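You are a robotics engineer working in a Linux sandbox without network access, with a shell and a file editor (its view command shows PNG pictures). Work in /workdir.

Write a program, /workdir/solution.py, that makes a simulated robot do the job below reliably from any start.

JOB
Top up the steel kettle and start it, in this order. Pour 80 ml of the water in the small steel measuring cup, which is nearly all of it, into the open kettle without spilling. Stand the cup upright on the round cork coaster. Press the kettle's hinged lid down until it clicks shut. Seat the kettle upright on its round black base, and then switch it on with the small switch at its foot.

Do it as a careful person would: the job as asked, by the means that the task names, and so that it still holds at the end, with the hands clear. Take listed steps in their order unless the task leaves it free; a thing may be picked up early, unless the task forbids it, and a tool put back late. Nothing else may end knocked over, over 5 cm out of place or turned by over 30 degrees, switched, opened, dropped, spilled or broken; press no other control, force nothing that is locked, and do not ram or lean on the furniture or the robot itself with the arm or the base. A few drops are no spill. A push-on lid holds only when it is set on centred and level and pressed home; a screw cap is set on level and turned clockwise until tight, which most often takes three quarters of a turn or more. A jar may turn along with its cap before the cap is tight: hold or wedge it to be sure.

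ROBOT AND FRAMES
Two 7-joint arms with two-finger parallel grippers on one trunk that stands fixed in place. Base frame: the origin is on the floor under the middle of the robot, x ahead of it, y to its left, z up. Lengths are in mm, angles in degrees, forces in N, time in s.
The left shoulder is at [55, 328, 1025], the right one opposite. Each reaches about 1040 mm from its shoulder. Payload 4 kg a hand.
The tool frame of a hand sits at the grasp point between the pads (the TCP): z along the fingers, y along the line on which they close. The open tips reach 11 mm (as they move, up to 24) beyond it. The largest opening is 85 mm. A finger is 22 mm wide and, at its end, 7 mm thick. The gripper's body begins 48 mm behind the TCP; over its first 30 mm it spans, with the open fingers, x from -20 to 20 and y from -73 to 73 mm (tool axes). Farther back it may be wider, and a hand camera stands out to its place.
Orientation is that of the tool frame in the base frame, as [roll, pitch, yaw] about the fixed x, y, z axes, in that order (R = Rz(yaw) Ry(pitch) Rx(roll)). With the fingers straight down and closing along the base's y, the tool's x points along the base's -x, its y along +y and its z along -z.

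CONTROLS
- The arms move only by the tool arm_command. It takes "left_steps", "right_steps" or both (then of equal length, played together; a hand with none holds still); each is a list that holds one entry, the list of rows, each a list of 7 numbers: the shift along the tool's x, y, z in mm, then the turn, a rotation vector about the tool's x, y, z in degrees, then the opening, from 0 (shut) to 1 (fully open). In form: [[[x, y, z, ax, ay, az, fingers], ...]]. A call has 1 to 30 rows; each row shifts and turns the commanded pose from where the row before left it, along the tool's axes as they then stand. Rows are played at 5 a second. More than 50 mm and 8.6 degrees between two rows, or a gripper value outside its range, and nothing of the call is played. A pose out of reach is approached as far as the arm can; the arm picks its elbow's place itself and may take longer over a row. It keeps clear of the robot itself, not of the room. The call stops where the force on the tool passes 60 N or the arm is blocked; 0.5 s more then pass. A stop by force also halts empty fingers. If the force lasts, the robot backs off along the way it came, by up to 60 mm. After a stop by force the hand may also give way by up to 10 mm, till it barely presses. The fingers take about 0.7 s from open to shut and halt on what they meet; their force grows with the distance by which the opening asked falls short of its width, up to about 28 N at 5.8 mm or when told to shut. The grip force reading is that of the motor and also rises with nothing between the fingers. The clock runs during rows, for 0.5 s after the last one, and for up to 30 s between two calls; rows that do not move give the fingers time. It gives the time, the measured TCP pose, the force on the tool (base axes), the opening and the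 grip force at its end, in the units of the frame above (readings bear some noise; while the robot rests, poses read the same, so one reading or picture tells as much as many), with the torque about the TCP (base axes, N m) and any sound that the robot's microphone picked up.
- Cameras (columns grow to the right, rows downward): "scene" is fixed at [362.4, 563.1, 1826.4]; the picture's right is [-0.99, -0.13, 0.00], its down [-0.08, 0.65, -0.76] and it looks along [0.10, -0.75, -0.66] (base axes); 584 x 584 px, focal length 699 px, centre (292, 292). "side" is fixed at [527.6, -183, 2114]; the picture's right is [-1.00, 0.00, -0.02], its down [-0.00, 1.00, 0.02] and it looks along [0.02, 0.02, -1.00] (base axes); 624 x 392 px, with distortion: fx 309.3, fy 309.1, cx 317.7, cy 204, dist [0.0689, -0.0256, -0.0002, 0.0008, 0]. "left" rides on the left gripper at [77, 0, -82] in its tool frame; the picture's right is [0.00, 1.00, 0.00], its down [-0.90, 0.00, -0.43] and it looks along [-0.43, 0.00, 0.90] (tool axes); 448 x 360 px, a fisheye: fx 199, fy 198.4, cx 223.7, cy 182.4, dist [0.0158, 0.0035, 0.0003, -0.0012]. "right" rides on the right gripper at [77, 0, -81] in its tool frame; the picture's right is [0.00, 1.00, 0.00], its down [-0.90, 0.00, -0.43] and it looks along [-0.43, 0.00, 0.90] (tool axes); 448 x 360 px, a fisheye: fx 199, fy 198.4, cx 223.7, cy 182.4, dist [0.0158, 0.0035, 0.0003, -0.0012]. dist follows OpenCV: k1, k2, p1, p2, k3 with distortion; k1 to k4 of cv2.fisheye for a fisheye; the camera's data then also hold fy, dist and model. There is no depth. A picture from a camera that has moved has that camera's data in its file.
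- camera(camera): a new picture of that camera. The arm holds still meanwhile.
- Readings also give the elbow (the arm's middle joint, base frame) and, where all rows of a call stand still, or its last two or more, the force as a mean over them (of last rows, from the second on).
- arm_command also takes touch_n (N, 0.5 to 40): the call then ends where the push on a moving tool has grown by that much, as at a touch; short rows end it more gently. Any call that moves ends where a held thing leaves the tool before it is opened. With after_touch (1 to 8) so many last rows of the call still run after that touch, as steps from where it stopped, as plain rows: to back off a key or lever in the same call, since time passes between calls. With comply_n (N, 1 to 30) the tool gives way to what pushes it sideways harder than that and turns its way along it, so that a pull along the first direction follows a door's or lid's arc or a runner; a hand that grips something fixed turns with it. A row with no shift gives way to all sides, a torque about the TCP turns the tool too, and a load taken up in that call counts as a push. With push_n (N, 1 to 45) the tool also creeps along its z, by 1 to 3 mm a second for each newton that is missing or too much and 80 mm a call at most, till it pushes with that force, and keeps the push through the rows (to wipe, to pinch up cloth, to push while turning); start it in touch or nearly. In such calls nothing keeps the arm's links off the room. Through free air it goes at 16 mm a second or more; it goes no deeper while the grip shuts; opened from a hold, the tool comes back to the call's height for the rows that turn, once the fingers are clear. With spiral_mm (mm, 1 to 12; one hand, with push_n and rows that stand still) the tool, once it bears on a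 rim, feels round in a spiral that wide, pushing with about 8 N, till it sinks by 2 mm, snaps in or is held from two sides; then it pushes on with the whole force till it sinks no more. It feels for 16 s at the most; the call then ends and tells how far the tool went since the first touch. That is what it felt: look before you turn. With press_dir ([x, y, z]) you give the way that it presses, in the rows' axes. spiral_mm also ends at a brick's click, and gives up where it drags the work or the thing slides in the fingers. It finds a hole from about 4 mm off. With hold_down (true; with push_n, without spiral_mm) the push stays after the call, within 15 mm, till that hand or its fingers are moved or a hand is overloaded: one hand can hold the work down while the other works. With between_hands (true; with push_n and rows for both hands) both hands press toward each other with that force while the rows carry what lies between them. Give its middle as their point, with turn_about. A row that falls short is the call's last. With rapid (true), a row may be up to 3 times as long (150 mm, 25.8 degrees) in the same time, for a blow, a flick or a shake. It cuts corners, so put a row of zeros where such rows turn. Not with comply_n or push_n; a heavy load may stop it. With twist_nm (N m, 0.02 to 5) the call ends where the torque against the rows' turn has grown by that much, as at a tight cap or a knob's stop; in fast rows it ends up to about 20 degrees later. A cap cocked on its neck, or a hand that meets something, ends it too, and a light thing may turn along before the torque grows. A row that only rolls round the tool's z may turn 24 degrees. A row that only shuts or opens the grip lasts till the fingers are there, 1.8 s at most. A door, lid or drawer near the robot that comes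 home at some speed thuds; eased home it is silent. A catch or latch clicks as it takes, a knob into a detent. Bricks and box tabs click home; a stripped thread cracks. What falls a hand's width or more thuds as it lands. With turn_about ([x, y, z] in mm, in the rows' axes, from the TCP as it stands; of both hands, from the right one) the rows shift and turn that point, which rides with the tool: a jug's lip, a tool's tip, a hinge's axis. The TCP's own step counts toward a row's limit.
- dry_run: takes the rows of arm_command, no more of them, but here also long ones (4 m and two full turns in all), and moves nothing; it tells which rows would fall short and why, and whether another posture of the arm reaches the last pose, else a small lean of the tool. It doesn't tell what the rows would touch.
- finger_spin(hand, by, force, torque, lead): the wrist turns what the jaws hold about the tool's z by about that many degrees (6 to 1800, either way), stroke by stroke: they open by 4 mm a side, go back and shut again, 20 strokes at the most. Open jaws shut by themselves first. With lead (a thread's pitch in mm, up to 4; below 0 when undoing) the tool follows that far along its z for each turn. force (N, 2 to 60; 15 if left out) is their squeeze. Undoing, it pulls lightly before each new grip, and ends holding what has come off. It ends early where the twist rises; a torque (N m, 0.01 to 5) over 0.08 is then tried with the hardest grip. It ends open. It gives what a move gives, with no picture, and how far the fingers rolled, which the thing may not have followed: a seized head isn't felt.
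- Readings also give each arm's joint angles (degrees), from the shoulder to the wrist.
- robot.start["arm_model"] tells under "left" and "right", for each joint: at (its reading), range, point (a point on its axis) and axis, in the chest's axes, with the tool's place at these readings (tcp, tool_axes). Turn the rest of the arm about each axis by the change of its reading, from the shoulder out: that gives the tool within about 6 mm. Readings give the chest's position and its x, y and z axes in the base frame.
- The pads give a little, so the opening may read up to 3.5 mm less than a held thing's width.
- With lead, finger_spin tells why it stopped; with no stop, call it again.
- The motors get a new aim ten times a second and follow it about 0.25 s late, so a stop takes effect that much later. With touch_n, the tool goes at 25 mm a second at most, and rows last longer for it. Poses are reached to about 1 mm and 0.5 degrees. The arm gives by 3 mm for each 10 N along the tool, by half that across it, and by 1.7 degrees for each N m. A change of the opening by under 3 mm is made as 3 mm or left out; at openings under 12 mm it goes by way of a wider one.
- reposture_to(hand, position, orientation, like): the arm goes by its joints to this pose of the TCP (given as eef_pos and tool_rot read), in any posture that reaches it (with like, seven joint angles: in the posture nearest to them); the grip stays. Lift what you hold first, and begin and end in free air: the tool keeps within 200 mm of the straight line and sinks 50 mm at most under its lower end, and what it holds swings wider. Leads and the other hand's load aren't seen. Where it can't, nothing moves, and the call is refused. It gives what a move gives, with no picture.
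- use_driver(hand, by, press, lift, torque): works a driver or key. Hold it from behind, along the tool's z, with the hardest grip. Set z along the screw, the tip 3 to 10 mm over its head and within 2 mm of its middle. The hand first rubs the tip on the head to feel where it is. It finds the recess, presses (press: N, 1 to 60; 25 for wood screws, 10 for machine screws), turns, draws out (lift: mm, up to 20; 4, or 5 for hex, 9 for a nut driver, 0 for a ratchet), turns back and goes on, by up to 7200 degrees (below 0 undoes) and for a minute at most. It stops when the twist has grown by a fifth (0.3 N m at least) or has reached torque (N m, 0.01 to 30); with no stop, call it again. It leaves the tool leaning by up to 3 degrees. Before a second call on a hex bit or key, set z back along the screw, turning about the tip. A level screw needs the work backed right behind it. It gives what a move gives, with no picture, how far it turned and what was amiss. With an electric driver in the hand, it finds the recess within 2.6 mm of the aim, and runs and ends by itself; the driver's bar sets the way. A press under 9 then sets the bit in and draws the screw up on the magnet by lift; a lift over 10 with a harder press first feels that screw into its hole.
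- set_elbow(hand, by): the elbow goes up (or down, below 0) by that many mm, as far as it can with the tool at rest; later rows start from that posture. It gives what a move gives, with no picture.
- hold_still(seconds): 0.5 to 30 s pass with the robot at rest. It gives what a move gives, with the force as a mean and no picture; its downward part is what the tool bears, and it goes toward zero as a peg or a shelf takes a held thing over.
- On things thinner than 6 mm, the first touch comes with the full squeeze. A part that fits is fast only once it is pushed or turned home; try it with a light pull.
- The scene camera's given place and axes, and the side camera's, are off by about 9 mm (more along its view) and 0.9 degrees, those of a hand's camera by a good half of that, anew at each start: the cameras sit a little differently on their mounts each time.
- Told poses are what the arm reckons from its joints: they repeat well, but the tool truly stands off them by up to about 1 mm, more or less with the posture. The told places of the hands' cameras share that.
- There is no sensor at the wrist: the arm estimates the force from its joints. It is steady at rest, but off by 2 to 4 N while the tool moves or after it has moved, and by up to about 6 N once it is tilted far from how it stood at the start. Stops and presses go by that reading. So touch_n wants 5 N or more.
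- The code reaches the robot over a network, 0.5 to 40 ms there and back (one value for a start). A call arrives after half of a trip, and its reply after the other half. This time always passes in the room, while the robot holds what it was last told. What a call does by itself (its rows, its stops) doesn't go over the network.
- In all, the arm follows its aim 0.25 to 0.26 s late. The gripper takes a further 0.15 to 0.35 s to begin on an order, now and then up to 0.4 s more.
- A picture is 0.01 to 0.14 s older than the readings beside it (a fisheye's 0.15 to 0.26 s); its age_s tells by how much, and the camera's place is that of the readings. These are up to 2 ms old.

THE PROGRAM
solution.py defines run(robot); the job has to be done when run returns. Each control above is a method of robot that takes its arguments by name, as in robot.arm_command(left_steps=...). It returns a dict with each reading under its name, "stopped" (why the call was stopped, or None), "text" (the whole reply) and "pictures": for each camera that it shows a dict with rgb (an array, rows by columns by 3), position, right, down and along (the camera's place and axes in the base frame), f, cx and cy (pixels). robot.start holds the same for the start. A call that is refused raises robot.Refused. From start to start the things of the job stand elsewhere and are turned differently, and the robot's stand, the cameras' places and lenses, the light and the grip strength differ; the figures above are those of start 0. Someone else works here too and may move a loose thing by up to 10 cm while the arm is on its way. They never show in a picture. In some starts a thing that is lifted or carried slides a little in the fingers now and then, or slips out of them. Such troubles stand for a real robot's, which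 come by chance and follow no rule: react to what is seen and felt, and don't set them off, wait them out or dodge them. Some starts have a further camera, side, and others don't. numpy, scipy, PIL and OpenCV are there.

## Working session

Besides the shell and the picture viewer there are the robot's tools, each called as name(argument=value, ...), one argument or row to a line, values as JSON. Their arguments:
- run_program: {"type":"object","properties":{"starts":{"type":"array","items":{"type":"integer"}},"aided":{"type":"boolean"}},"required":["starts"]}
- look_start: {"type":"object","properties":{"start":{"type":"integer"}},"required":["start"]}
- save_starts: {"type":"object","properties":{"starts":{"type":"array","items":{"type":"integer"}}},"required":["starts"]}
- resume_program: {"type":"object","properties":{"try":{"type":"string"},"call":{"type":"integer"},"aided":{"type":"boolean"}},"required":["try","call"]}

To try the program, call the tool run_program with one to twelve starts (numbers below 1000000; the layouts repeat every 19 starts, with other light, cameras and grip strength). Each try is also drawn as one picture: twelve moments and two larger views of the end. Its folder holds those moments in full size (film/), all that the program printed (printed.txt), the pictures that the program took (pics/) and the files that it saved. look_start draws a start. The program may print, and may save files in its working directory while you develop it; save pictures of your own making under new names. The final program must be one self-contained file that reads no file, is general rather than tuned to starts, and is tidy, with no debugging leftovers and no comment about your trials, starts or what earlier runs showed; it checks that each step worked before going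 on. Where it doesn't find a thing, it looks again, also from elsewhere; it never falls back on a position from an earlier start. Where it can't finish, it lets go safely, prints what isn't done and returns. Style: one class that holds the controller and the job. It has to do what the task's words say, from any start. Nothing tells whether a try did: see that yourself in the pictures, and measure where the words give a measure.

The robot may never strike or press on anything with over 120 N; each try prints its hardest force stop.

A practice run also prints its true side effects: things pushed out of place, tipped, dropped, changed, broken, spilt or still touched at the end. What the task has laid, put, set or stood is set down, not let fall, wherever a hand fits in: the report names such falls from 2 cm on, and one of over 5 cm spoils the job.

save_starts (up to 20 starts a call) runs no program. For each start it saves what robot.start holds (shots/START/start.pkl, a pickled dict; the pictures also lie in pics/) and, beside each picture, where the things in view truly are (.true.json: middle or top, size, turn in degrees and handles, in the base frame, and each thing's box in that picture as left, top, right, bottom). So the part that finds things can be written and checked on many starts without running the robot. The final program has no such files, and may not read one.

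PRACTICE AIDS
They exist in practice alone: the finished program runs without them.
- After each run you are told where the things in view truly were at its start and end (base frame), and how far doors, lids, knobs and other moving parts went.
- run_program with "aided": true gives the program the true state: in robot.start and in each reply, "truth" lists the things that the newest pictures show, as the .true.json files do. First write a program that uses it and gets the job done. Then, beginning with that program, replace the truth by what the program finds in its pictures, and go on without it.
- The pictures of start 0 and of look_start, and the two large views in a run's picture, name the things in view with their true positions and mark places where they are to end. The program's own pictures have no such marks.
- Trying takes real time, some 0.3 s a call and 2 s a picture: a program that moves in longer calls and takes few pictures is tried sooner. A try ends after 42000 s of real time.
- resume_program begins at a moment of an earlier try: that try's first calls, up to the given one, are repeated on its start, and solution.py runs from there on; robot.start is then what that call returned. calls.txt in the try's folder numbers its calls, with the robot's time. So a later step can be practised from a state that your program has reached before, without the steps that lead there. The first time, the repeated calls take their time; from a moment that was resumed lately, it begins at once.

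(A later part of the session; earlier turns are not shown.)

```bash
cd /workdir/dev; wc -l q/*; cat mq.sh; cat q/1_head.py q/2_motion.py
```

```text
  179 q/1_head.py
  157 q/2_motion.py
  118 q/3_plan.py
  119 q/4_sight.py
  193 q/5_things.py
  366 q/6_job.py
  108 q/z_dev.py
 1240 total
#!/bin/bash
cd /workdir/dev; cat q/[1-6]_*.py > final.py; cat final.py q/z_dev.py $1 > ../solution.py; python -m py_compile ../solution.py; wc -l final.py
"""Top up the kettle from the measuring cup, shut it, seat it on its base and switch it on.

Lengths are in mm and angles in degrees. A place is six numbers: a point, the azimuth of a thing's
handle, a tilt and the heading of that tilt. A pose is a 4 x 4 transform.
"""
from contextlib import suppress
from itertools import combinations

import cv2
import numpy as np
from numpy.linalg import inv, norm
from scipy.interpolate import CubicSpline
from scipy.optimize import least_squares
from scipy.spatial.transform import Rotation

UP = np.array([0.0, 0.0, 1.0])
DOWN = np.diag([1.0, -1.0, -1.0, 1.0])  # turns an upright frame into a hand that points down


def heading(degrees):
    angle = np.radians(degrees)
    return np.stack([np.cos(angle), np.sin(angle), np.zeros_like(angle)], -1)


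def wrap(degrees):
    return (degrees + 180.0) % 360.0 - 180.0


def place(point, azimuth=0.0, tilt=0.0, toward=0.0):
    point = np.asarray(point, float)
    parts = np.broadcast_arrays(point[..., 0], point[..., 1], point[..., 2], azimuth, tilt, toward)
    return np.stack(parts, -1)


def upright(pose):
    """The place of a pose, without its tilt."""
    return place(pose[:3, 3], np.degrees(np.arctan2(pose[1, 0], pose[0, 0])) % 360)


def matrix(places):
    """The poses of any array of places."""
    flat = places.reshape(-1, 6)
    angles = np.column_stack([flat[:, 5], flat[:, 4], flat[:, 3] - flat[:, 5]])
    result = np.tile(np.eye(4), (len(flat), 1, 1))
    result[:, :3, :3] = Rotation.from_euler("ZYZ", angles, degrees=True).as_matrix()
    result[:, :3, 3] = flat[:, :3]
    return result.reshape(places.shape[:-1] + (4, 4))


def frame(*args):
    return matrix(place(*args))


def displaced(changes):
    """The poses that are shifted by three numbers and turned by a rotation vector of three more."""
    result = frame(changes[..., :3])
    result[..., :3, :3] = Rotation.from_rotvec(changes[..., 3:], degrees=True).as_matrix()
    return result


def displacement(pose):
    return np.r_[pose[:3, 3], Rotation.from_matrix(pose[:3, :3]).as_rotvec(degrees=True)]


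def beyond(change, noise):
    """A measured change, with as much of it left out as may be mere noise."""
    return change ** 3 / (change ** 2 + np.square(noise))


def apply(pose, points):
    return points @ np.swapaxes(pose[..., :3, :3], -1, -2) + pose[..., None, :3, 3]


def project(view, points):
    """The pixels at which a fisheye view shows points."""
    pose = view["pose"].astype(np.float32)
    x, y, z = np.moveaxis((np.float32(points) - pose[:3, 3]) @ pose[:3, :3], -1, 0)
    off = np.hypot(x, y) + 1e-6
    angle = np.minimum(np.arctan2(off, z), 1.6)
    scale = angle / off * np.polyval(np.float32([*view["dist"][::-1], 1]), angle * angle)
    return np.stack([view["cx"] + view["f"] * scale * x, view["cy"] + view["fy"] * scale * y], -1)


def sample(image, pixels):
    """An image's values at any array of pixels; zero outside it."""
    flat = np.float32(pixels).reshape(-1, 2)
    rows = np.pad(flat, ((0, -len(flat) % 1024), (0, 0))).reshape(-1, 1024, 2)
    values = cv2.remap(image, rows, None, cv2.INTER_LINEAR).reshape(-1, *image.shape[2:])
    return values[:len(flat)].reshape(pixels.shape[:-1] + image.shape[2:])


def stroke(points, outward, thick=0.0, side=0, dark=True):
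    """Samples of an outline, a row each: point, tangent, outward way, half thickness, side, darkness.

    With side 1 a sample shows only from outside, with -1 only from inside. A dark outline is
    darker within than without; any other may be either."""
    columns = [points, np.gradient(points, axis=0), outward, np.reshape(thick, (-1, 1)), [side], [dark]]
    return np.float32(np.hstack([np.broadcast_to(c, (len(points), np.shape(c)[-1])) for c in columns]))


def ring(radius, height, arc=(0, 360), **look):
    outward = heading(np.arange(arc[0] + 5, arc[1], 10))
    return stroke(radius * outward + height * UP, outward, **look)


def rod(corners):
    """Both flanks of a dark rod that runs through corners given as x, z and half its thickness."""
    reach = np.r_[0, np.cumsum(norm(np.diff(corners, axis=0), axis=1))]
    x, z, thick = CubicSpline(reach, corners)(np.arange(0, reach[-1], 7)).T
    points = np.column_stack([x, 0 * x, z])
    return np.vstack([stroke(points[::way], 0 * UP, thick[::way]) for way in (1, -1)])


def strip(start, end, half, height, **look):
    """Both edges of a level strip along x."""
    along = np.outer(np.arange(start, end, 5), heading(0)) + height * UP
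    return np.vstack([stroke(along + half * heading(a), heading(a), **look) for a in (90, -90)])


def moved(pose, outline):
    turned = outline[:, :9].reshape(-1, 3, 3) @ pose[:3, :3].T + np.outer([1, 0, 0], pose[:3, 3])
    return np.float32(np.hstack([turned.reshape(-1, 9), outline[:, 9:]]))


class KettleJob:
    """The left hand pours and puts the cup away; the right one shuts, seats and starts the kettle."""

    COUNTER = 914.0
    EDGE = 404.0  # from the counter's front edge to the blender, by which the other fixtures are reckoned
    ATTEMPTS = 8
    REST = np.array([0.0, -33.0, 0.0, 97.0, 0.0, 72.0, 0.0])
    SURVEY = np.array([REST, [8, -10, 0, 74, 0, 82, -60], [33, -12, 0, 76, 0, 85, 50]])
    TIP = frame(24 * UP) @ DOWN  # the tool's pose when its shut fingertips are at a place

    # Balls (x, y, z, radius) that cover the hand behind its fingers, in the tool frame.
    HAND = np.array([[0, 40, -62, 24], [0, -40, -62, 24], [0, 0, -105, 44], [0, 0, -160, 45],
                     [0, 0, -230, 47], [80, 0, -92, 26], [48, 0, -125, 26], [52, 0, -180, 34],
                     [52, 0, -235, 34], [-42, 0, -130, 28]], float)

    # A thing's x runs along its handle. The cup's origin is amid its rim, any other under its foot.
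    CUP_POINTS = np.array([27 * heading(a) + z * UP for a in range(0, 360, 45) for z in (-12, -40)]
                          + [[95, 0, -2], [115, 0, -2]])
    KETTLE_POINTS = np.array([r * heading(a) + z * UP for a in range(0, 360, 30) for r, z in ((66, 12), (52, 184))]
                             + [113 * heading(-60) + 24 * UP, [127, 0, 70], [122, 0, 155]])
    CUP_RIM = ring(39.7, 0, dark=False)
    LID = ring(56, 197, (-140, 140), thick=3.3)
    RAISED_LID = moved(frame((60, 0, 197), 0, 84.5) @ frame((-60, 0, -197)), LID)
    MOUTH = np.vstack([ring(55.3, 195, (30, 150)), ring(55.3, 195, (210, 330))])
    FITTINGS = np.vstack([rod([(68, 177.5, 12), (92, 177.7, 11.5), (111.5, 172, 11.3), (122, 152, 11.2),
                               (124, 114, 10.7), (126.4, 78, 10.3), (121, 55.5, 10), (106, 45.5, 10),
                               (82, 39, 10.5)]), moved(frame(0 * UP, -60), strip(100, 125, 13, 22))])
    # For each thing: the round part of its outline, and the other parts.
    OUTLINES = {"cup": [CUP_RIM, strip(48, 120, 8.7, -2, dark=False)],
                "open kettle": [MOUTH, RAISED_LID, FITTINGS],
                "kettle": [LID, FITTINGS],
                "base": [np.vstack([ring(90, 20, side=-1), ring(89, 0, side=1)])],
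                "coaster": [ring(48, 2)],
                "blender": [ring(57, 165, dark=False)]}
    LEAST_MATCH = {"cup": 0.2, "kettle": 0.21, "base": 0.22, "coaster": 0.22, "blender": 0.16}

    def __init__(self, robot):
        self.robot = robot
        self.reading = robot.start
        self.random = np.random.default_rng(0)
        self.opening = {"left": 85.0, "right": 85.0}
        self.aim, self.mount, self.correction = {}, {}, {}
        for hand in self.opening:
            self.hand = hand
            self.aim[hand] = self.pose()
            self.mount[hand] = inv(self.pose()) @ self.viewpoint(robot.start["pictures"][hand])
            self.correction[hand] = np.eye(4)
        self.where, self.solids = {}, {}
        self.grip = None  # the tool's pose within the thing that it takes
        self.entry = None  # the same, rolled so that a finger is free to pass the loop of the kettle's handle
        self.trail = []  # the tool's poses since it took that thing
        self.lid_open, self.fill = True, None
        self.heard, self.misses = "", 0  # the sounds and the failed looks within the present step
        self.surveys = self.done = 0

    # ---------------------------------------------------------------- controls

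    def call(self, control, **arguments):
        self.reading = {**self.reading, **getattr(self.robot, control)(**arguments)}
        self.heard += self.reading["text"].partition("heard")[2]
        return self.reading

    def read(self, name):
        return np.array(self.reading[f"{self.hand}_{name}"], float)

    def pose(self):
        result = frame(self.read("eef_pos"))
        result[:3, :3] = Rotation.from_euler("xyz", self.read("tool_rot"), degrees=True).as_matrix()
        return result

    def play(self, poses, speed=150.0, turning=35.0, **feel):
        """Moves the tool through poses at mm/s and deg/s; tells whether it went without a stop."""
        goals, rows = np.reshape(poses, (-1, 4, 4)), []
        for now, goal in zip([self.aim[self.hand], *goals], goals):
            shift, turn = np.split(displacement(inv(now) @ goal), 2)
            count = int(5 * max(norm(shift) / speed, norm(turn) / turning)) + 1
            for _ in range(count):
                rows.append([*(shift / count), *(turn / count), self.opening[self.hand] / 85])
                shift = Rotation.from_rotvec(-turn / count, degrees=True).apply(shift)
        stopped = any(self.call("arm_command", **{self.hand + "_steps": [part.tolist()]}, **feel)["stopped"]
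                      for part in np.array_split(np.array(rows), (len(rows) + 29) // 30))
        end = self.aim[self.hand] = self.pose() if stopped else goals[-1]
        if self.trail:
            passed = np.abs((goals - end)[:, :3] * [100, 100, 100, 1]).sum((1, 2)).argmin()
            self.trail += [*goals[:passed], end]
        return not stopped

    def move(self, poses, speed=150.0, turning=35.0, **feel):
        """Moves the tool through poses, to the last of which it has to get."""
        if not self.play(poses, speed, turning, **feel):
            raise RuntimeError(self.reading["stopped"])
        if norm(self.read("eef_pos") - self.aim[self.hand][:3, 3]) > 15:
            self.aim[self.hand] = self.pose()
            raise RuntimeError("the arm fell short of its goal")

    def shift(self, offset, speed=100.0, **feel):
        self.move(frame(offset) @ self.aim[self.hand], speed, **feel)

    def lower(self, depth, force):
        """Goes slowly down until the tool, or what it holds, bears on something with that force."""
        self.play(frame(-depth * UP) @ self.aim[self.hand], 9, touch_n=force)

    def follow(self, places, speed=120.0, turning=30.0, **feel):
        """Moves the thing that the tool holds, or is about to take, through places."""
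        poses = matrix(self.between(places, speed / 5, turning / 5)) @ self.grip
        self.move(poses, min(speed * 2, 240), min(turning * 2, 42), **feel)

    def fingers(self, opening):
        self.opening[self.hand] = opening
        if not any(self.play(self.aim[self.hand]) for _ in range(3)):
            raise RuntimeError("the fingers were stopped")

    def holding(self):
        """Tells whether the fingers squeeze something, or the kettle's weight hangs on them."""
        opening = self.opening[self.hand]
        squeezing = self.read("grip_width") > max(opening + 1.5, 10) and self.read("finger_force") > 6
        return squeezing or (opening > 0 and self.read("wrist_force")[2] < -7)

    def take(self, opening=0):
        self.fingers(opening)
        self.trail = [self.aim[self.hand]]
        if opening == 0 and not self.holding():
            raise RuntimeError("the fingers missed the handle")

    def release(self):
        """Opens the fingers and takes them off the handle: straight up, or first out of the kettle's loop."""
        self.trail = []
        if self.opening[self.hand] == 0:
            self.fingers(45)
            self.shift(70 * UP, touch_n=10)
        else:
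            self.fingers(70)
            kettle = self.held()
            kettle[2] = self.where["kettle"][2]
            entry = matrix(kettle) @ self.entry
            self.move([entry, entry @ frame(-60 * UP)], 30, 15, touch_n=15)
            self.shift(160 * UP, touch_n=15)

    def let_go(self):
        """Carries what the hand holds back along its way, sets it down there and draws the hand back."""
        trail, self.trail = self.trail, []
        if trail and self.holding():
            self.play([self.aim[self.hand], *trail[:0:-1]], 60, 15)
            self.lower(self.read("eef_pos")[2] - trail[0][2, 3] + 2, 10)
        if trail:
            with suppress(RuntimeError):
                return self.release()
        if self.read("eef_pos")[2] < self.COUNTER + 260:
            self.move(self.aim[self.hand] @ frame(-55 * UP), 40)
            self.shift(60 * UP, touch_n=10)

    def reposture(self, posture):
        goal = self.forward(posture)[0]
        angles = Rotation.from_matrix(goal[:3, :3]).as_euler("xyz", degrees=True)
        self.call("reposture_to", hand=self.hand, position=goal[:3, 3].tolist(),
                  orientation=angles.tolist(), like=posture.tolist())
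        self.aim[self.hand] = self.pose()
        if self.reading["stopped"]:
            raise RuntimeError(self.reading["stopped"])

    def swing(self, posture):
        """Goes straight through joint space, in stages short enough to leave the way no choice."""
        start = self.read("joint angles")
        for stage in np.linspace(start, posture, int(np.abs(posture - start).max() / 60) + 2)[1:-1]:
            with suppress(self.robot.Refused):
                self.reposture(stage)
        self.reposture(posture)

    def detour(self, start, end, chance):
        """A posture to pass between two others, and how much more strained that way is than its ends.

        The straight way is liked best, then the way by the rest, then any with the hand over the counter."""
        share, pull = self.random.uniform(size=(2, 500, 7))
        middles = start + share * (end - start)
        pull *= np.linspace(0, 1.5, 500)[:, None]
        middles += pull * (self.REST + self.random.normal(0, 20, (500, 7)) - middles)
        middles[:, 1] = np.maximum(middles[:, 1], self.REST[1])
        middles[:2] = (start + end) / 2, self.REST
        astray = (np.abs(self.forward(middles)[0][:, :3, 3] - (550, 0, 1180)) > (330, 600, 250)).any(1)
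        ways = np.hstack([np.linspace(start, middles, 25, axis=1), np.linspace(middles, end, 25, axis=1)])
        strain = self.strain(ways) - self.strain(np.array([[start, end]]))
        length = np.abs(np.diff(ways, axis=1)).max(2).sum(1)
        dislike = np.r_[0, 0.05, np.full(498, 0.25)] + 0.5 * astray + self.random.uniform(0, chance, 500)
        best = np.argmin(np.where(strain < 0.5, strain + length / 500 + dislike, np.inf))
        return middles[best], strain[best]

    def travel(self, posture):
        """Takes the empty hand to a posture. It tries other ways if one is refused, and draws back if none is clear."""
        for attempt in range(6):
            middle, strain = self.detour(self.read("joint angles"), posture, 0.2 * attempt)
            if strain < 0.5:
                with suppress(self.robot.Refused):
                    self.swing(middle)
                    self.swing(posture)
                    return
            elif self.read("eef_pos")[2] < self.COUNTER + 400:
                self.play(frame(35 * UP) @ self.pose() @ frame(-35 * UP), touch_n=20)
        raise RuntimeError("no clear way was found for the arm")

    def rest(self):
        if np.abs(self.read("joint angles") - self.REST).max() > 5:
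            self.travel(self.REST)

    def use(self, hand):
        """Makes this the working hand, and puts the other one to rest."""
        if hand != self.hand:
            self.rest()
        self.hand = hand
        side = -330 if hand == "left" else 330
        self.block("resting hand", (-240, side - 80, 1240), (350, side + 80, 1600))
        self.block("resting arm", (-240, side - 60, 0), (130, side + 60, 1600))
```

```bash
cd /workdir/dev; cat q/3_plan.py q/4_sight.py
```

```text
    # ---------------------------------------------------------------- planning

    def forward(self, postures):
        """The tool's pose and each joint's point and axis, for any array of postures."""
        model, chest = self.robot.start["arm_model"][self.hand], np.array(self.robot.start["chest position"])
        angles = np.radians(postures - model["at"])[..., None, None]
        turn, offset = np.eye(3), np.zeros(postures.shape[:-1] + (3,))
        points, axes = [], []
        for i, (pivot, axis) in enumerate(zip(model["point"] + chest, np.array(model["axis"]))):
            points.append(turn @ pivot + offset)
            axes.append(turn @ axis + 0 * offset)
            cross, angle = np.cross(np.eye(3), axis / norm(axis)), angles[..., i, :, :]
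            turn = turn @ (np.eye(3) + np.sin(angle) * cross + (1 - np.cos(angle)) * (cross @ cross))
            offset = points[-1] - turn @ pivot
        pose = np.tile(np.eye(4), postures.shape[:-1] + (1, 1))
        pose[..., :3, :3] = turn @ np.transpose(model["tool_axes"])
        pose[..., :3, 3] = turn @ (model["tcp"] + chest) + offset
        return pose, np.stack(points, -2), np.stack(axes, -2)

    def track(self, postures, goals, rounds):
        """Draws postures to goal poses with the least joint motion, as the arm itself does."""
        for _ in range(rounds):
            pose, points, axes = self.forward(postures)
            twist = Rotation.from_matrix(goals[:, :3, :3] @ pose[:, :3, :3].swapaxes(1, 2)).as_rotvec()
            error = np.hstack([(goals[:, :3, 3] - pose[:, :3, 3]) / 1000, twist])
            lever = np.concatenate([np.cross(axes, (pose[:, None, :3, 3] - points) / 1000), axes], 2)
            step = lever @ np.linalg.solve(lever.swapaxes(1, 2) @ lever + 2e-5 * np.eye(6), error[..., None])
            step = np.degrees(step[..., 0])
            postures = postures + step / np.maximum(1, np.abs(step).max(1, keepdims=True) / 35)
        return postures

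    def block(self, name, low, high, within=np.eye(4), round_=False):
        """Enters a box, or the upright cylinder inside it, as something to keep clear of."""
        low, high = np.array(low, float), np.array(high, float)
        self.solids[name] = (inv(within @ frame((low + high) / 2)), (high - low) / 2, round_)

    def gaps(self, postures, touched=(), load=None, without=()):
        """The least gap to each solid along each row of postures.

        The fingers and the load (centres of balls in the tool frame) may meet the solids touched."""
        pose, points, _ = self.forward(postures)
        arm = [points[..., a, :] * (1 - s) + points[..., b, :] * s
               for a, b, s in ((1, 3, 0.6), (1, 3, 1.0), (3, 5, 0.35), (3, 5, 0.7), (3, 5, 1.0))]
        spread = self.opening[self.hand] / 2
        balls = np.vstack([self.HAND, [[0, side * (spread + out), z, size] for side in (-1, 1)
                                       for out, z, size in ((0, 12, 12), (8, -12, 14), (12, -36, 17))]])
        parts = [np.stack(arm, -2), apply(pose, balls[:, :3])]
        radii = np.r_[[50.0] * len(arm), balls[:, 3]]
        if load is not None:
            parts.append(apply(pose, load[:, None]))
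            radii = np.r_[radii, [12.0] * load.shape[1]]
        centres = np.concatenate(parts, -2).astype(np.float32)
        result = {}
        for name, (inverse, half, round_) in self.solids.items():
            if name.startswith(without):
                continue
            count = len(arm) + len(self.HAND) if name in touched else len(radii)
            inverse, half = inverse.astype(np.float32), half.astype(np.float32)
            x, y, z = np.abs(inverse[:3, :3] @ centres[..., :count, :].reshape(-1, 3).T + inverse[:3, 3:])
            out = [np.hypot(x, y) - half[0], z - half[2]] if round_ else [x - half[0], y - half[1], z - half[2]]
            gap = np.sqrt(sum(np.maximum(part, 0) ** 2 for part in out)) + np.minimum(np.max(out, 0), 0)
            result[name] = (gap.reshape(len(postures), -1, count) - radii[:count]).min((1, 2))
        return result

    def strain(self, postures, touched=(), load=None, without=()):
        """A cost for each row of postures that grows steeply as it meets a solid or a joint's limit."""
        low, high = np.transpose(self.robot.start["arm_model"][self.hand]["range"])
        spare = np.minimum(postures - low, high - postures).min(1)
        spare[:, 3] = np.minimum(spare[:, 3], postures[..., 3].min(1) - 12)
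        gaps = self.gaps(postures, touched, load, without)
        slack = np.column_stack([spare / 5] + [gap / 12 for gap in gaps.values()])
        return np.where(slack > 0, np.exp(-np.abs(slack)), 1 - 3 * slack).sum(1)

    @staticmethod
    def between(places, stride=45.0, turn=15.0):
        """Fills in a list of places, or of arrays of them, at even strides."""
        places = np.broadcast_arrays(*places)
        result = [places[0]]
        for start, end in zip(places, places[1:]):
            change = np.abs(end - start)
            count = max(norm(change[..., :3], axis=-1).max() / stride, change[..., 3:5].max() / turn)
            result.extend(np.linspace(start, end, int(count) + 2)[1:])
        return np.stack(result, -2)

    def plan(self, route, ranges, touched=(), load=None, without=(), from_here=False):
        """Searches the ranges of a route's free choices, and the posture to begin it in.

        route(*choices) gives places, the tool's pose within them and a cost of its own;
        load holds points within those places. Returns the choices and the first posture."""
        low, high = np.array(ranges, float).T
        choices = self.random.uniform(low, high, (800, len(low)))
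        seeds = self.random.uniform([-80, -3, -80, 97, -90, -38, -175], [80, 37, 80, 97, 90, 122, 175], (800, 7))
        for spread in (0.15, 0.08, 0.04, 0.0):
            places, grip, cost = route(*choices.T)
            grip = np.broadcast_to(grip, (len(choices), 4, 4))
            poses = matrix(self.between(places) + np.zeros((len(choices), 1, 1))) @ grip[:, None]
            if from_here:
                postures = [self.track(np.tile(self.read("joint angles"), (len(choices), 1)), poses[:, 0], 2)]
            else:
                postures = [wrap(self.track(seeds, poses[:, 0], 14))]
                cost = cost + self.strain(np.linspace(self.REST, postures[0], 24, axis=1))
            for goals in poses.swapaxes(0, 1)[1:]:
                postures.append(self.track(postures[-1], goals, 2))
            postures = np.stack(postures, 1)
            carried = None if load is None else apply(inv(grip), load)
            miss = np.abs(self.forward(postures)[0] - poses)[..., :3, :] * [60, 60, 60, 1]
            travel = np.abs(np.diff(postures, axis=1)).sum((1, 2)) + np.abs(postures[:, 0] - self.REST).sum(1)
            cost = cost + self.strain(postures, touched, carried, without) + miss.max((1, 2, 3)) / 10 + travel / 3000
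            parents = np.repeat(np.argsort(cost)[:20], 12)
            noise = self.random.normal(0, spread, (len(parents), len(low) + 7))
            noise[::12] = 0
            choices = np.clip(choices[parents] + noise[:, 7:] * (high - low), low, high)
            seeds = postures[parents, 0] + noise[:, :7] * 150
        if cost.min() > 4:
            raise RuntimeError("no clear way was found")
        return choices[0], seeds[0]


    # ---------------------------------------------------------------- cameras

    @staticmethod
    def viewpoint(picture):
        result = np.eye(4)
        result[:3] = np.column_stack([picture[key] for key in ("right", "down", "along", "position")])
        return result

    def look(self, hand=None):
        hand = hand or self.hand
        return self.view(self.call("camera", camera=hand)["pictures"][hand], hand)

    def view(self, picture, hand):
        """A picture with its camera's true pose and the pixels that neither lens rim nor fingers hide."""
        view = dict(picture, hand=hand, told=self.viewpoint(picture), edges={})
        view["pose"] = view["told"] @ self.correction[hand]
        rows, columns = np.indices(picture["rgb"].shape[:2])
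        free = np.uint8(np.hypot(columns - view["cx"], rows - view["cy"]) < 1.08 * view["f"])
        wide = self.reading[hand + "_grip_width"] / 2
        tip = 12 + 13 * np.sqrt(max(0.0, 1 - (wide / 44) ** 2))
        within = dict(view, pose=self.mount[hand] @ self.correction[hand])
        for side in (-1, 1):
            for box in (((-12, wide - 1, tip - 40), (12, wide + 9, tip + 1)),
                        ((-15, wide + 1, tip - 62), (15, wide + 30, tip - 36)),
                        ((-21, 0, -60), (21, 58, -42 + (tip - 12) / 2))):
                corners = np.stack(np.meshgrid(*np.linspace(*box, 3).T), -1).reshape(-1, 3) * [1, side, 1]
                cv2.fillConvexPoly(free, cv2.convexHull(np.int32(project(within, corners))), 0)
        view["free"] = cv2.erode(free, np.ones((5, 5)), borderValue=0)
        return view

    def calibrate(self, views):
        """Finds how the camera really sits on its mount: the counter's grain must agree in all views."""
        grid = np.stack(np.meshgrid(np.arange(280, 1000, 2.0), np.arange(-800, 800, 2.0), self.COUNTER), -1)[:, :, 0]
        plans, pairs = [], []
        for view in views:
            pixels = project(view, grid)
            grey = sample(cv2.cvtColor(view["rgb"], cv2.COLOR_RGB2GRAY).astype(np.float32), pixels)
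            grain = cv2.GaussianBlur(grey, None, 1) - cv2.GaussianBlur(grey, None, 5)
            grain /= np.sqrt(cv2.GaussianBlur(grain ** 2, None, 8) + 4)
            plans.append((view, np.uint8(np.clip(128 + 45 * grain, 0, 255)),
                          cv2.erode(sample(view["free"], pixels), np.ones((19, 19)))))
        for (one, first, free), (other, second, also) in combinations(plans, 2):
            spots = cv2.goodFeaturesToTrack(first, 700, 0.03, 7, mask=free & also)
            if spots is None:
                continue
            found, kept, misfit = cv2.calcOpticalFlowPyrLK(first, second, spots, None, winSize=(19, 19), maxLevel=2)
            good = ((kept > 0) & (misfit < 18))[:, 0] & (np.abs(found - spots).max((1, 2)) < 16)
            pairs.append([(view["told"], apply(inv(view["pose"]), sample(grid, where[good])[:, 0]))
                          for view, where in ((one, spots), (other, found)) if good.any()])

        def on_counter(pose, rays):
            rays = rays @ pose[:3, :3].T
            return pose[:2, 3] + rays[:, :2] * (self.COUNTER - pose[2, 3]) / rays[:, 2:]

        def mismatch(change):
            turned = displaced(change)
            ends = [[on_counter(told @ turned, rays) for told, rays in pair] for pair in pairs if pair]
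            return np.concatenate([(one - other).ravel() for one, other in ends] + [change * [0.2, 0.2, 0.2, 2, 2, 2]])

        change = np.zeros(6)
        for scale in (5.0, 1.0):
            change = least_squares(mismatch, change, loss="cauchy", f_scale=scale).x
        self.correction[views[0]["hand"]] = displaced(change)
        for view in views:
            view["pose"] = view["told"] @ displaced(change)

    # ---------------------------------------------------------------- outlines

    def edges(self, view, blur, tint):
        """The way of a view's edges at each pixel: with their sign, without it, and whether it is free."""
        if (blur, tint) not in view["edges"]:
            red, green, blue = cv2.split(view["rgb"].astype(np.float32))
            shade = 400 * (blue - red) / (red + green + blue + 60) if tint else (red + green + blue) / 3
            dy, dx = np.gradient(cv2.GaussianBlur(shade, None, 0.5 + blur / 4))
            slope = (dx + 1j * dy) / (np.hypot(dx, dy) + 9) * view["free"]
            field = np.dstack([slope.real, slope.imag, (slope ** 2).real, (slope ** 2).imag, view["free"]])
            view["edges"][blur, tint] = cv2.GaussianBlur(field.astype(np.float32), None, blur)
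        return view["edges"][blur, tint]

    def trace(self, view, outline, poses):
        """Where an outline lies in a view for each pose, its normals there, and what of it shows."""
        points, tangents, outward, (thick, side, _) = outline[:, :3], outline[:, 3:6], outline[:, 6:9], outline[:, 9:].T
        eyes = inv(poses) @ view["pose"]
        rays = points - np.float32(eyes[:, None, :3, 3])
        flank = np.cross(tangents, rays)
        flank *= (np.copysign(1, np.einsum("nmk,mk->nm", flank, outward) + 1e-6)
                  / np.sqrt(np.einsum("nmk,nmk->nm", flank, flank)))[..., None]
        rays += thick[:, None] * flank
        turn, camera = np.float32(eyes[:, :3, :3]), dict(view, pose=np.eye(4))
        pixels = project(camera, rays @ turn)
        normals = (project(camera, (rays + flank) @ turn) - pixels) @ np.complex64([1, 1j])
        return pixels, normals / (np.abs(normals) + 1e-6), side * np.einsum("nmk,mk->nm", rays, outward) <= 0

    def match(self, views, outline, poses, blur=0.7, tint=False):
        """For each pose, how well the views' edges follow an outline (about 0.5 at best), and how much shows."""
        total, seen = 0, 0
        for view in views:
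            pixels, normals, shows = self.trace(view, outline, poses)
            field = sample(self.edges(view, blur, tint), pixels)
            normals = np.where(outline[:, 11], normals, normals ** 2)
            field[..., :2] = np.where(outline[:, 11:], field[..., :2], field[..., 2:4])
            total += (shows * (field[..., 0] * normals.real + field[..., 1] * normals.imag)).sum(1)
            seen += (shows * field[..., 4]).sum(1)
        return np.array([total, seen]) / (len(outline) * len(views))

    def fit(self, views, outline, guess, spread, tint=False):
        """The best pose near a guess, and its match. spread holds mm along and degrees about its axes."""
        best = np.zeros((1, 6))
        for blur in (3, 3, 3, 1.5, 1.5, 1.5, 1.5, 0.7, 0.7, 0.7, 0.7):
            steps = self.random.normal(0, 1, (400, 6)) * np.exp(-self.random.uniform(0, 5 - blur, (400, 6)))
            tries = np.resize(best, steps.shape)
            tries += steps + (tries - self.random.permutation(tries)) * self.random.uniform(-1, 1, (400, 1))
            tries[:len(best)] = best
            poses = guess @ displaced(tries * spread)
            scores, seen = self.match(views, outline, poses, blur, tint)
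            order = np.argsort(0.002 * (tries ** 2).sum(1) - scores)
            best = tries[order[:20]]
        return poses[order[0]], (scores / (0.3 + 0.7 * seen))[order[0]]
```

```bash
cd /workdir/dev; cat q/5_things.py
```

```text
    # ---------------------------------------------------------------- finding things

    def parts(self, name):
        return self.OUTLINES["open kettle" if name == "kettle" and self.lid_open else name]

    def handle(self, views, poses):
        """For each pose of the cup, how plainly its handle shows: even across, and unlike both its sides."""
        rows, total = np.stack(np.meshgrid(np.arange(48, 120, 3), [-12, -4, 4, 12], -2), -1), 0
        for view in views:
            pixels = project(view, apply(poses, rows.reshape(-1, 3))).reshape(len(poses), 4, -1, 2)
            colours = sample(cv2.cvtColor(np.float32(view["rgb"] / 255), cv2.COLOR_RGB2Lab), pixels)
            steps = norm(np.diff(colours, axis=1) * np.float32([1, 3, 3]), axis=-1)
            left, across, right = (steps / (steps + 3.2) * sample(view["free"], pixels).min(1)[:, None]).mean(2).T
            total += np.minimum(left, right) - across
        return total / len(views)

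    def search(self, views, name, middle, reach):
        """Looks for a thing within reach of a place, first by its round part or as it was turned there."""
        outline, tint = np.vstack(self.parts(name)), name == "coaster"
        blur, count = (1.5, 60) if len(views) > 1 else (3, 20)

        def extra(poses):
            return self.handle(views, poses) if name == "cup" else np.zeros(len(poses))

        grid = np.stack(np.meshgrid(*[np.arange(-far, far, 3.5) for far in reach], 0), -1)[:, :, 0] + middle[:3]
        spots, poses = [], frame(grid.reshape(-1, 3), middle[3])
        for part in [self.parts(name)[0][::2]] + [outline[::3]] * (name in self.where):
            scores = self.match(views, part, poses, blur, tint)[0].reshape(grid.shape[:2])
            peaks = scores >= cv2.dilate(scores, np.ones((5, 5)))
            spots.extend(grid[peaks][np.argsort(-scores[peaks])[:count]])
        poses = frame(np.array(spots)[:, None], np.arange(0, 360, 3.0))
        scores = np.array([self.match(views, outline, turns, blur, tint)[0] + extra(turns) for turns in poses])
        guesses = [matrix(middle)] + [poses[i, scores[i].argmax()] for i in np.argsort(-scores.max(1))[:4]]
        poses, scores = map(np.array, zip(*[self.fit(views, outline, guess, (6, 6, 0, 0, 0, 5), tint)
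                                            for guess in guesses]))
        best = np.argmax(self.match(views, outline, poses, 0.7, tint)[0] + extra(poses) + [0.02, 0, 0, 0, 0])
        return poses[best], (scores + extra(poses))[best]

    def note(self, name, spot):
        """Notes where a thing is, and keeps the arms clear of it."""
        self.where[name], within = spot, matrix(spot)
        if name == "cup":
            self.block("cup", (-39, -39, -52), (39, 39, 0), within, True)
            self.block("cup handle", (39, -9, -4), (126, 9, 0), within)
        elif name == "kettle":
            self.block("kettle foot", (-78, -78, 0), (78, 78, 90), within, True)
            self.block("kettle", (-69, -69, 0), (69, 69, 196), within, True)
            self.block("kettle handle", (60, -12, 25), (139, 12, 192), within)
            hinge = within @ frame((62, 0, 199), 0, 82 * self.lid_open)
            self.block("kettle lid", (-118, -60, -8), (2, 60, 20), hinge, True)
        elif name == "blender":
            (x, y, top), far = spot[:3], 2000.0
            self.block("counter", (x - self.EDGE, -far, 0), (far, far, top))
            self.block("left appliances", (x - 109, y - 109, 0), (far, far, top + 170))
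            self.block("right appliances", (x - 64, -far, 0), (far, y - 326, top + 200))
            self.block("far left", (x - 354, y + 590, 0), (far, far, top + 100))
            self.block("corner", (-far, -far, 0), (far, y - 516, top + 375))
            self.block("wall cabinets", (x - 164, -far, top + 630), (far, far, 3000))
            self.block("mast", (-200, -110, 0), (110, 110, 3000))

    def spot(self, views, name):
        """Looks for a thing near its last place in each of the views; gives how far it moved, if seen."""
        before = self.where[name]
        pose, score = max((self.search([view], name, before, (130, 130)) for view in views), key=lambda found: found[1])
        if score < self.LEAST_MATCH[name]:
            return None
        self.note(name, upright(pose))
        return norm(pose[:2, 3] - before[:2])

    def survey(self):
        """Looks over the counter from three sides with each hand, and from new sides each time."""
        views = []
        for hand in ("left", "right"):
            self.use(hand)
            self.rest()
            for posture in self.SURVEY:
                other = self.random.uniform(-1, 1, 7) * [15, 0, 0, 0, 0, 0, 30] * bool(self.surveys)
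                self.swing(posture + other)
                views.append(self.look())
            if not self.where:
                self.calibrate(views[-3:])
        self.surveys += 1
        for name in ("kettle", "cup", "coaster", "base", "blender"):
            height = self.where[name][2] if name in self.where else self.COUNTER + 52 * (name == "cup")
            middle, reach = place((600, -80, height)), (360, 520)
            if name == "blender":
                middle, reach = self.where["base"] + place((-26, 201, 0)), (70, 70)
            pose, score = self.search(views, name, middle, reach)
            if score > self.LEAST_MATCH[name]:
                self.note(name, upright(pose))
            elif name not in self.where:
                raise RuntimeError(f"the {name} is not in sight")

    def convincing(self, score, least):
        """Tells whether a match is good enough. Pictures may be dull, so each miss lets a fainter one pass."""
        good = score > least * max(0.7, 0.9 ** self.misses)
        self.misses += not good
        return good

    def still_there(self, view, name):
        """Tells whether a view shows a thing at its noted place, and refines that place."""
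        before = matrix(self.where[name])
        if name == "cup":
            outline, turn, least = self.CUP_RIM, 0, 0.14
        else:
            outline, turn, least = np.vstack(self.parts(name)), 2.5, self.LEAST_MATCH[name]
        pose, score = self.fit([view], outline, before, (5, 5, 0, 0, 0, turn))
        change = displacement(inv(before) @ pose)
        if not self.convincing(score, least) or norm(change) > 15:
            return False
        self.note(name, upright(before @ displaced(beyond(change, 7))))
        return True

    def locate(self, name):
        """Looks at a thing from close by. Follows it if it has been moved, and searches anew if it is gone.

        One view shows too little of the cup's handle, so a cup that has been moved is always searched anew."""
        for attempt in range(4):
            hand, here = self.hand, self.where[name]
            height, distance, tilt, toward = {"cup": (0, 170, (0, 15), (0, 360)),
                                              "base": (17, 330, (10, 25), (120, 240)),
                                              "kettle": (196, 270, (12, 30), here[3] + np.array([-50, 20]))}[name]
            grip = frame(distance * UP, 0, 16) @ frame(0 * UP, -90) @ DOWN @ inv(self.mount[hand])
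            self.travel(self.plan(lambda *angles: ([place(here[:3] + height * UP, *angles)], grip, 0),
                                  [(-120, 120) if name == "cup" else (-70, 70), tilt, toward])[1])
            view = self.look()
            change = None if name == "cup" else self.spot([view], name)
            if self.still_there(view, name) if name == "cup" else change is not None and change < 35:
                return self.where[name]
            if name == "cup" or (change is None and attempt):
                self.survey()
                self.use(hand)
        raise RuntimeError(f"the {name} is not in sight")

    def watch(self, name):
        """Looks for a thing with both hands' cameras as they stand; gives how far it has moved."""
        change = self.spot([self.look("left"), self.look("right")], name)
        if change is None:
            raise RuntimeError(f"the {name} is not where it was")
        return change

    def confirm(self, name):
        """Makes sure, with the hand close to a thing, that it is still there. Gives its place and the view."""
        view = self.look()
        if not self.still_there(view, name):
            if name == "kettle":
                self.spot([view], name)
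            raise RuntimeError(f"the {name} has been moved")
        return self.where[name], view

    def near(self, name, other, within):
        return norm(self.where[name][:2] - self.where[other][:2]) < within

    def held(self):
        return upright(self.aim[self.hand] @ inv(self.grip))

    def check_grip(self, most_lean=180.0):
        """Sees how the cup now sits in the fingers, and allows for it from here on. Gives the view.

        If the hand would have to lean more than most_lean to level it, the cup is left to droop."""
        view, pivot = self.look(), self.grip[:3, 3]
        expected = self.pose() @ inv(self.grip) @ frame(pivot)
        outline = moved(frame(-pivot), np.vstack(self.parts("cup")))
        pose, score = self.fit([view], outline, expected, (5, 2, 4, 1, 8, 1.5))
        if not (self.holding() and self.convincing(score, 0.16)):
            raise RuntimeError("the cup has slipped")
        slide = displaced(beyond(displacement(inv(expected) @ pose), (6, 6, 5, 4, 3, 4)))
        grip = inv(slide) @ frame(-pivot) @ self.grip
        self.grip = frame(pivot, 0, min(0.0, most_lean - np.degrees(np.arccos(-grip[2, 2])))) @ grip
        return view

    def water(self, view, cup):
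        """The millilitres in the upright cup, by the height at which its far wall turns blue."""
        pose, _ = self.fit([view], self.CUP_RIM, matrix(cup), (4, 4, 3, 0, 0, 0))
        depths = np.arange(6, 40, 0.25)[:, None, None]
        wall = heading(np.linspace(140, 220, 60)) * (38 - depths / 6.5) - depths * UP
        red, green, blue = sample(np.float32(view["rgb"]), project(view, apply(pose, wall))).T
        tint = ((blue + green - 2 * red) / (red + green + blue + 1)).mean(0)
        rise = np.gradient(cv2.GaussianBlur(tint[:, None], None, 3)[:, 0])
        return 90 + 3.7 * (24.3 - depths.flat[rise.argmax()]) if rise.max() > 0.002 else 0.0

    def lid_is_up(self, views):
        kettle = matrix(self.where["kettle"])[None]
        return max(self.match([view], self.RAISED_LID, kettle, 1.5)[0, 0] for view in views) > 0.18

    def lamp_is_lit(self):
        """Tells whether there is a bright dot amid the switch's dark pad."""
        view, kettle = self.look(), self.where["kettle"]
        dots = np.stack(np.meshgrid(np.arange(98, 128), np.arange(-14, 15), 18), -1).reshape(-1, 1, 3)
        points = dots + np.vstack([0 * UP, 8 * heading(np.arange(0, 360, 30))])
        shade = sample(np.float32(view["rgb"][..., 2]), project(view, apply(frame(kettle[:3], kettle[3] - 60), points)))
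        return (shade[:, 0] - shade[:, 1:].max(1)).max() > 70
```

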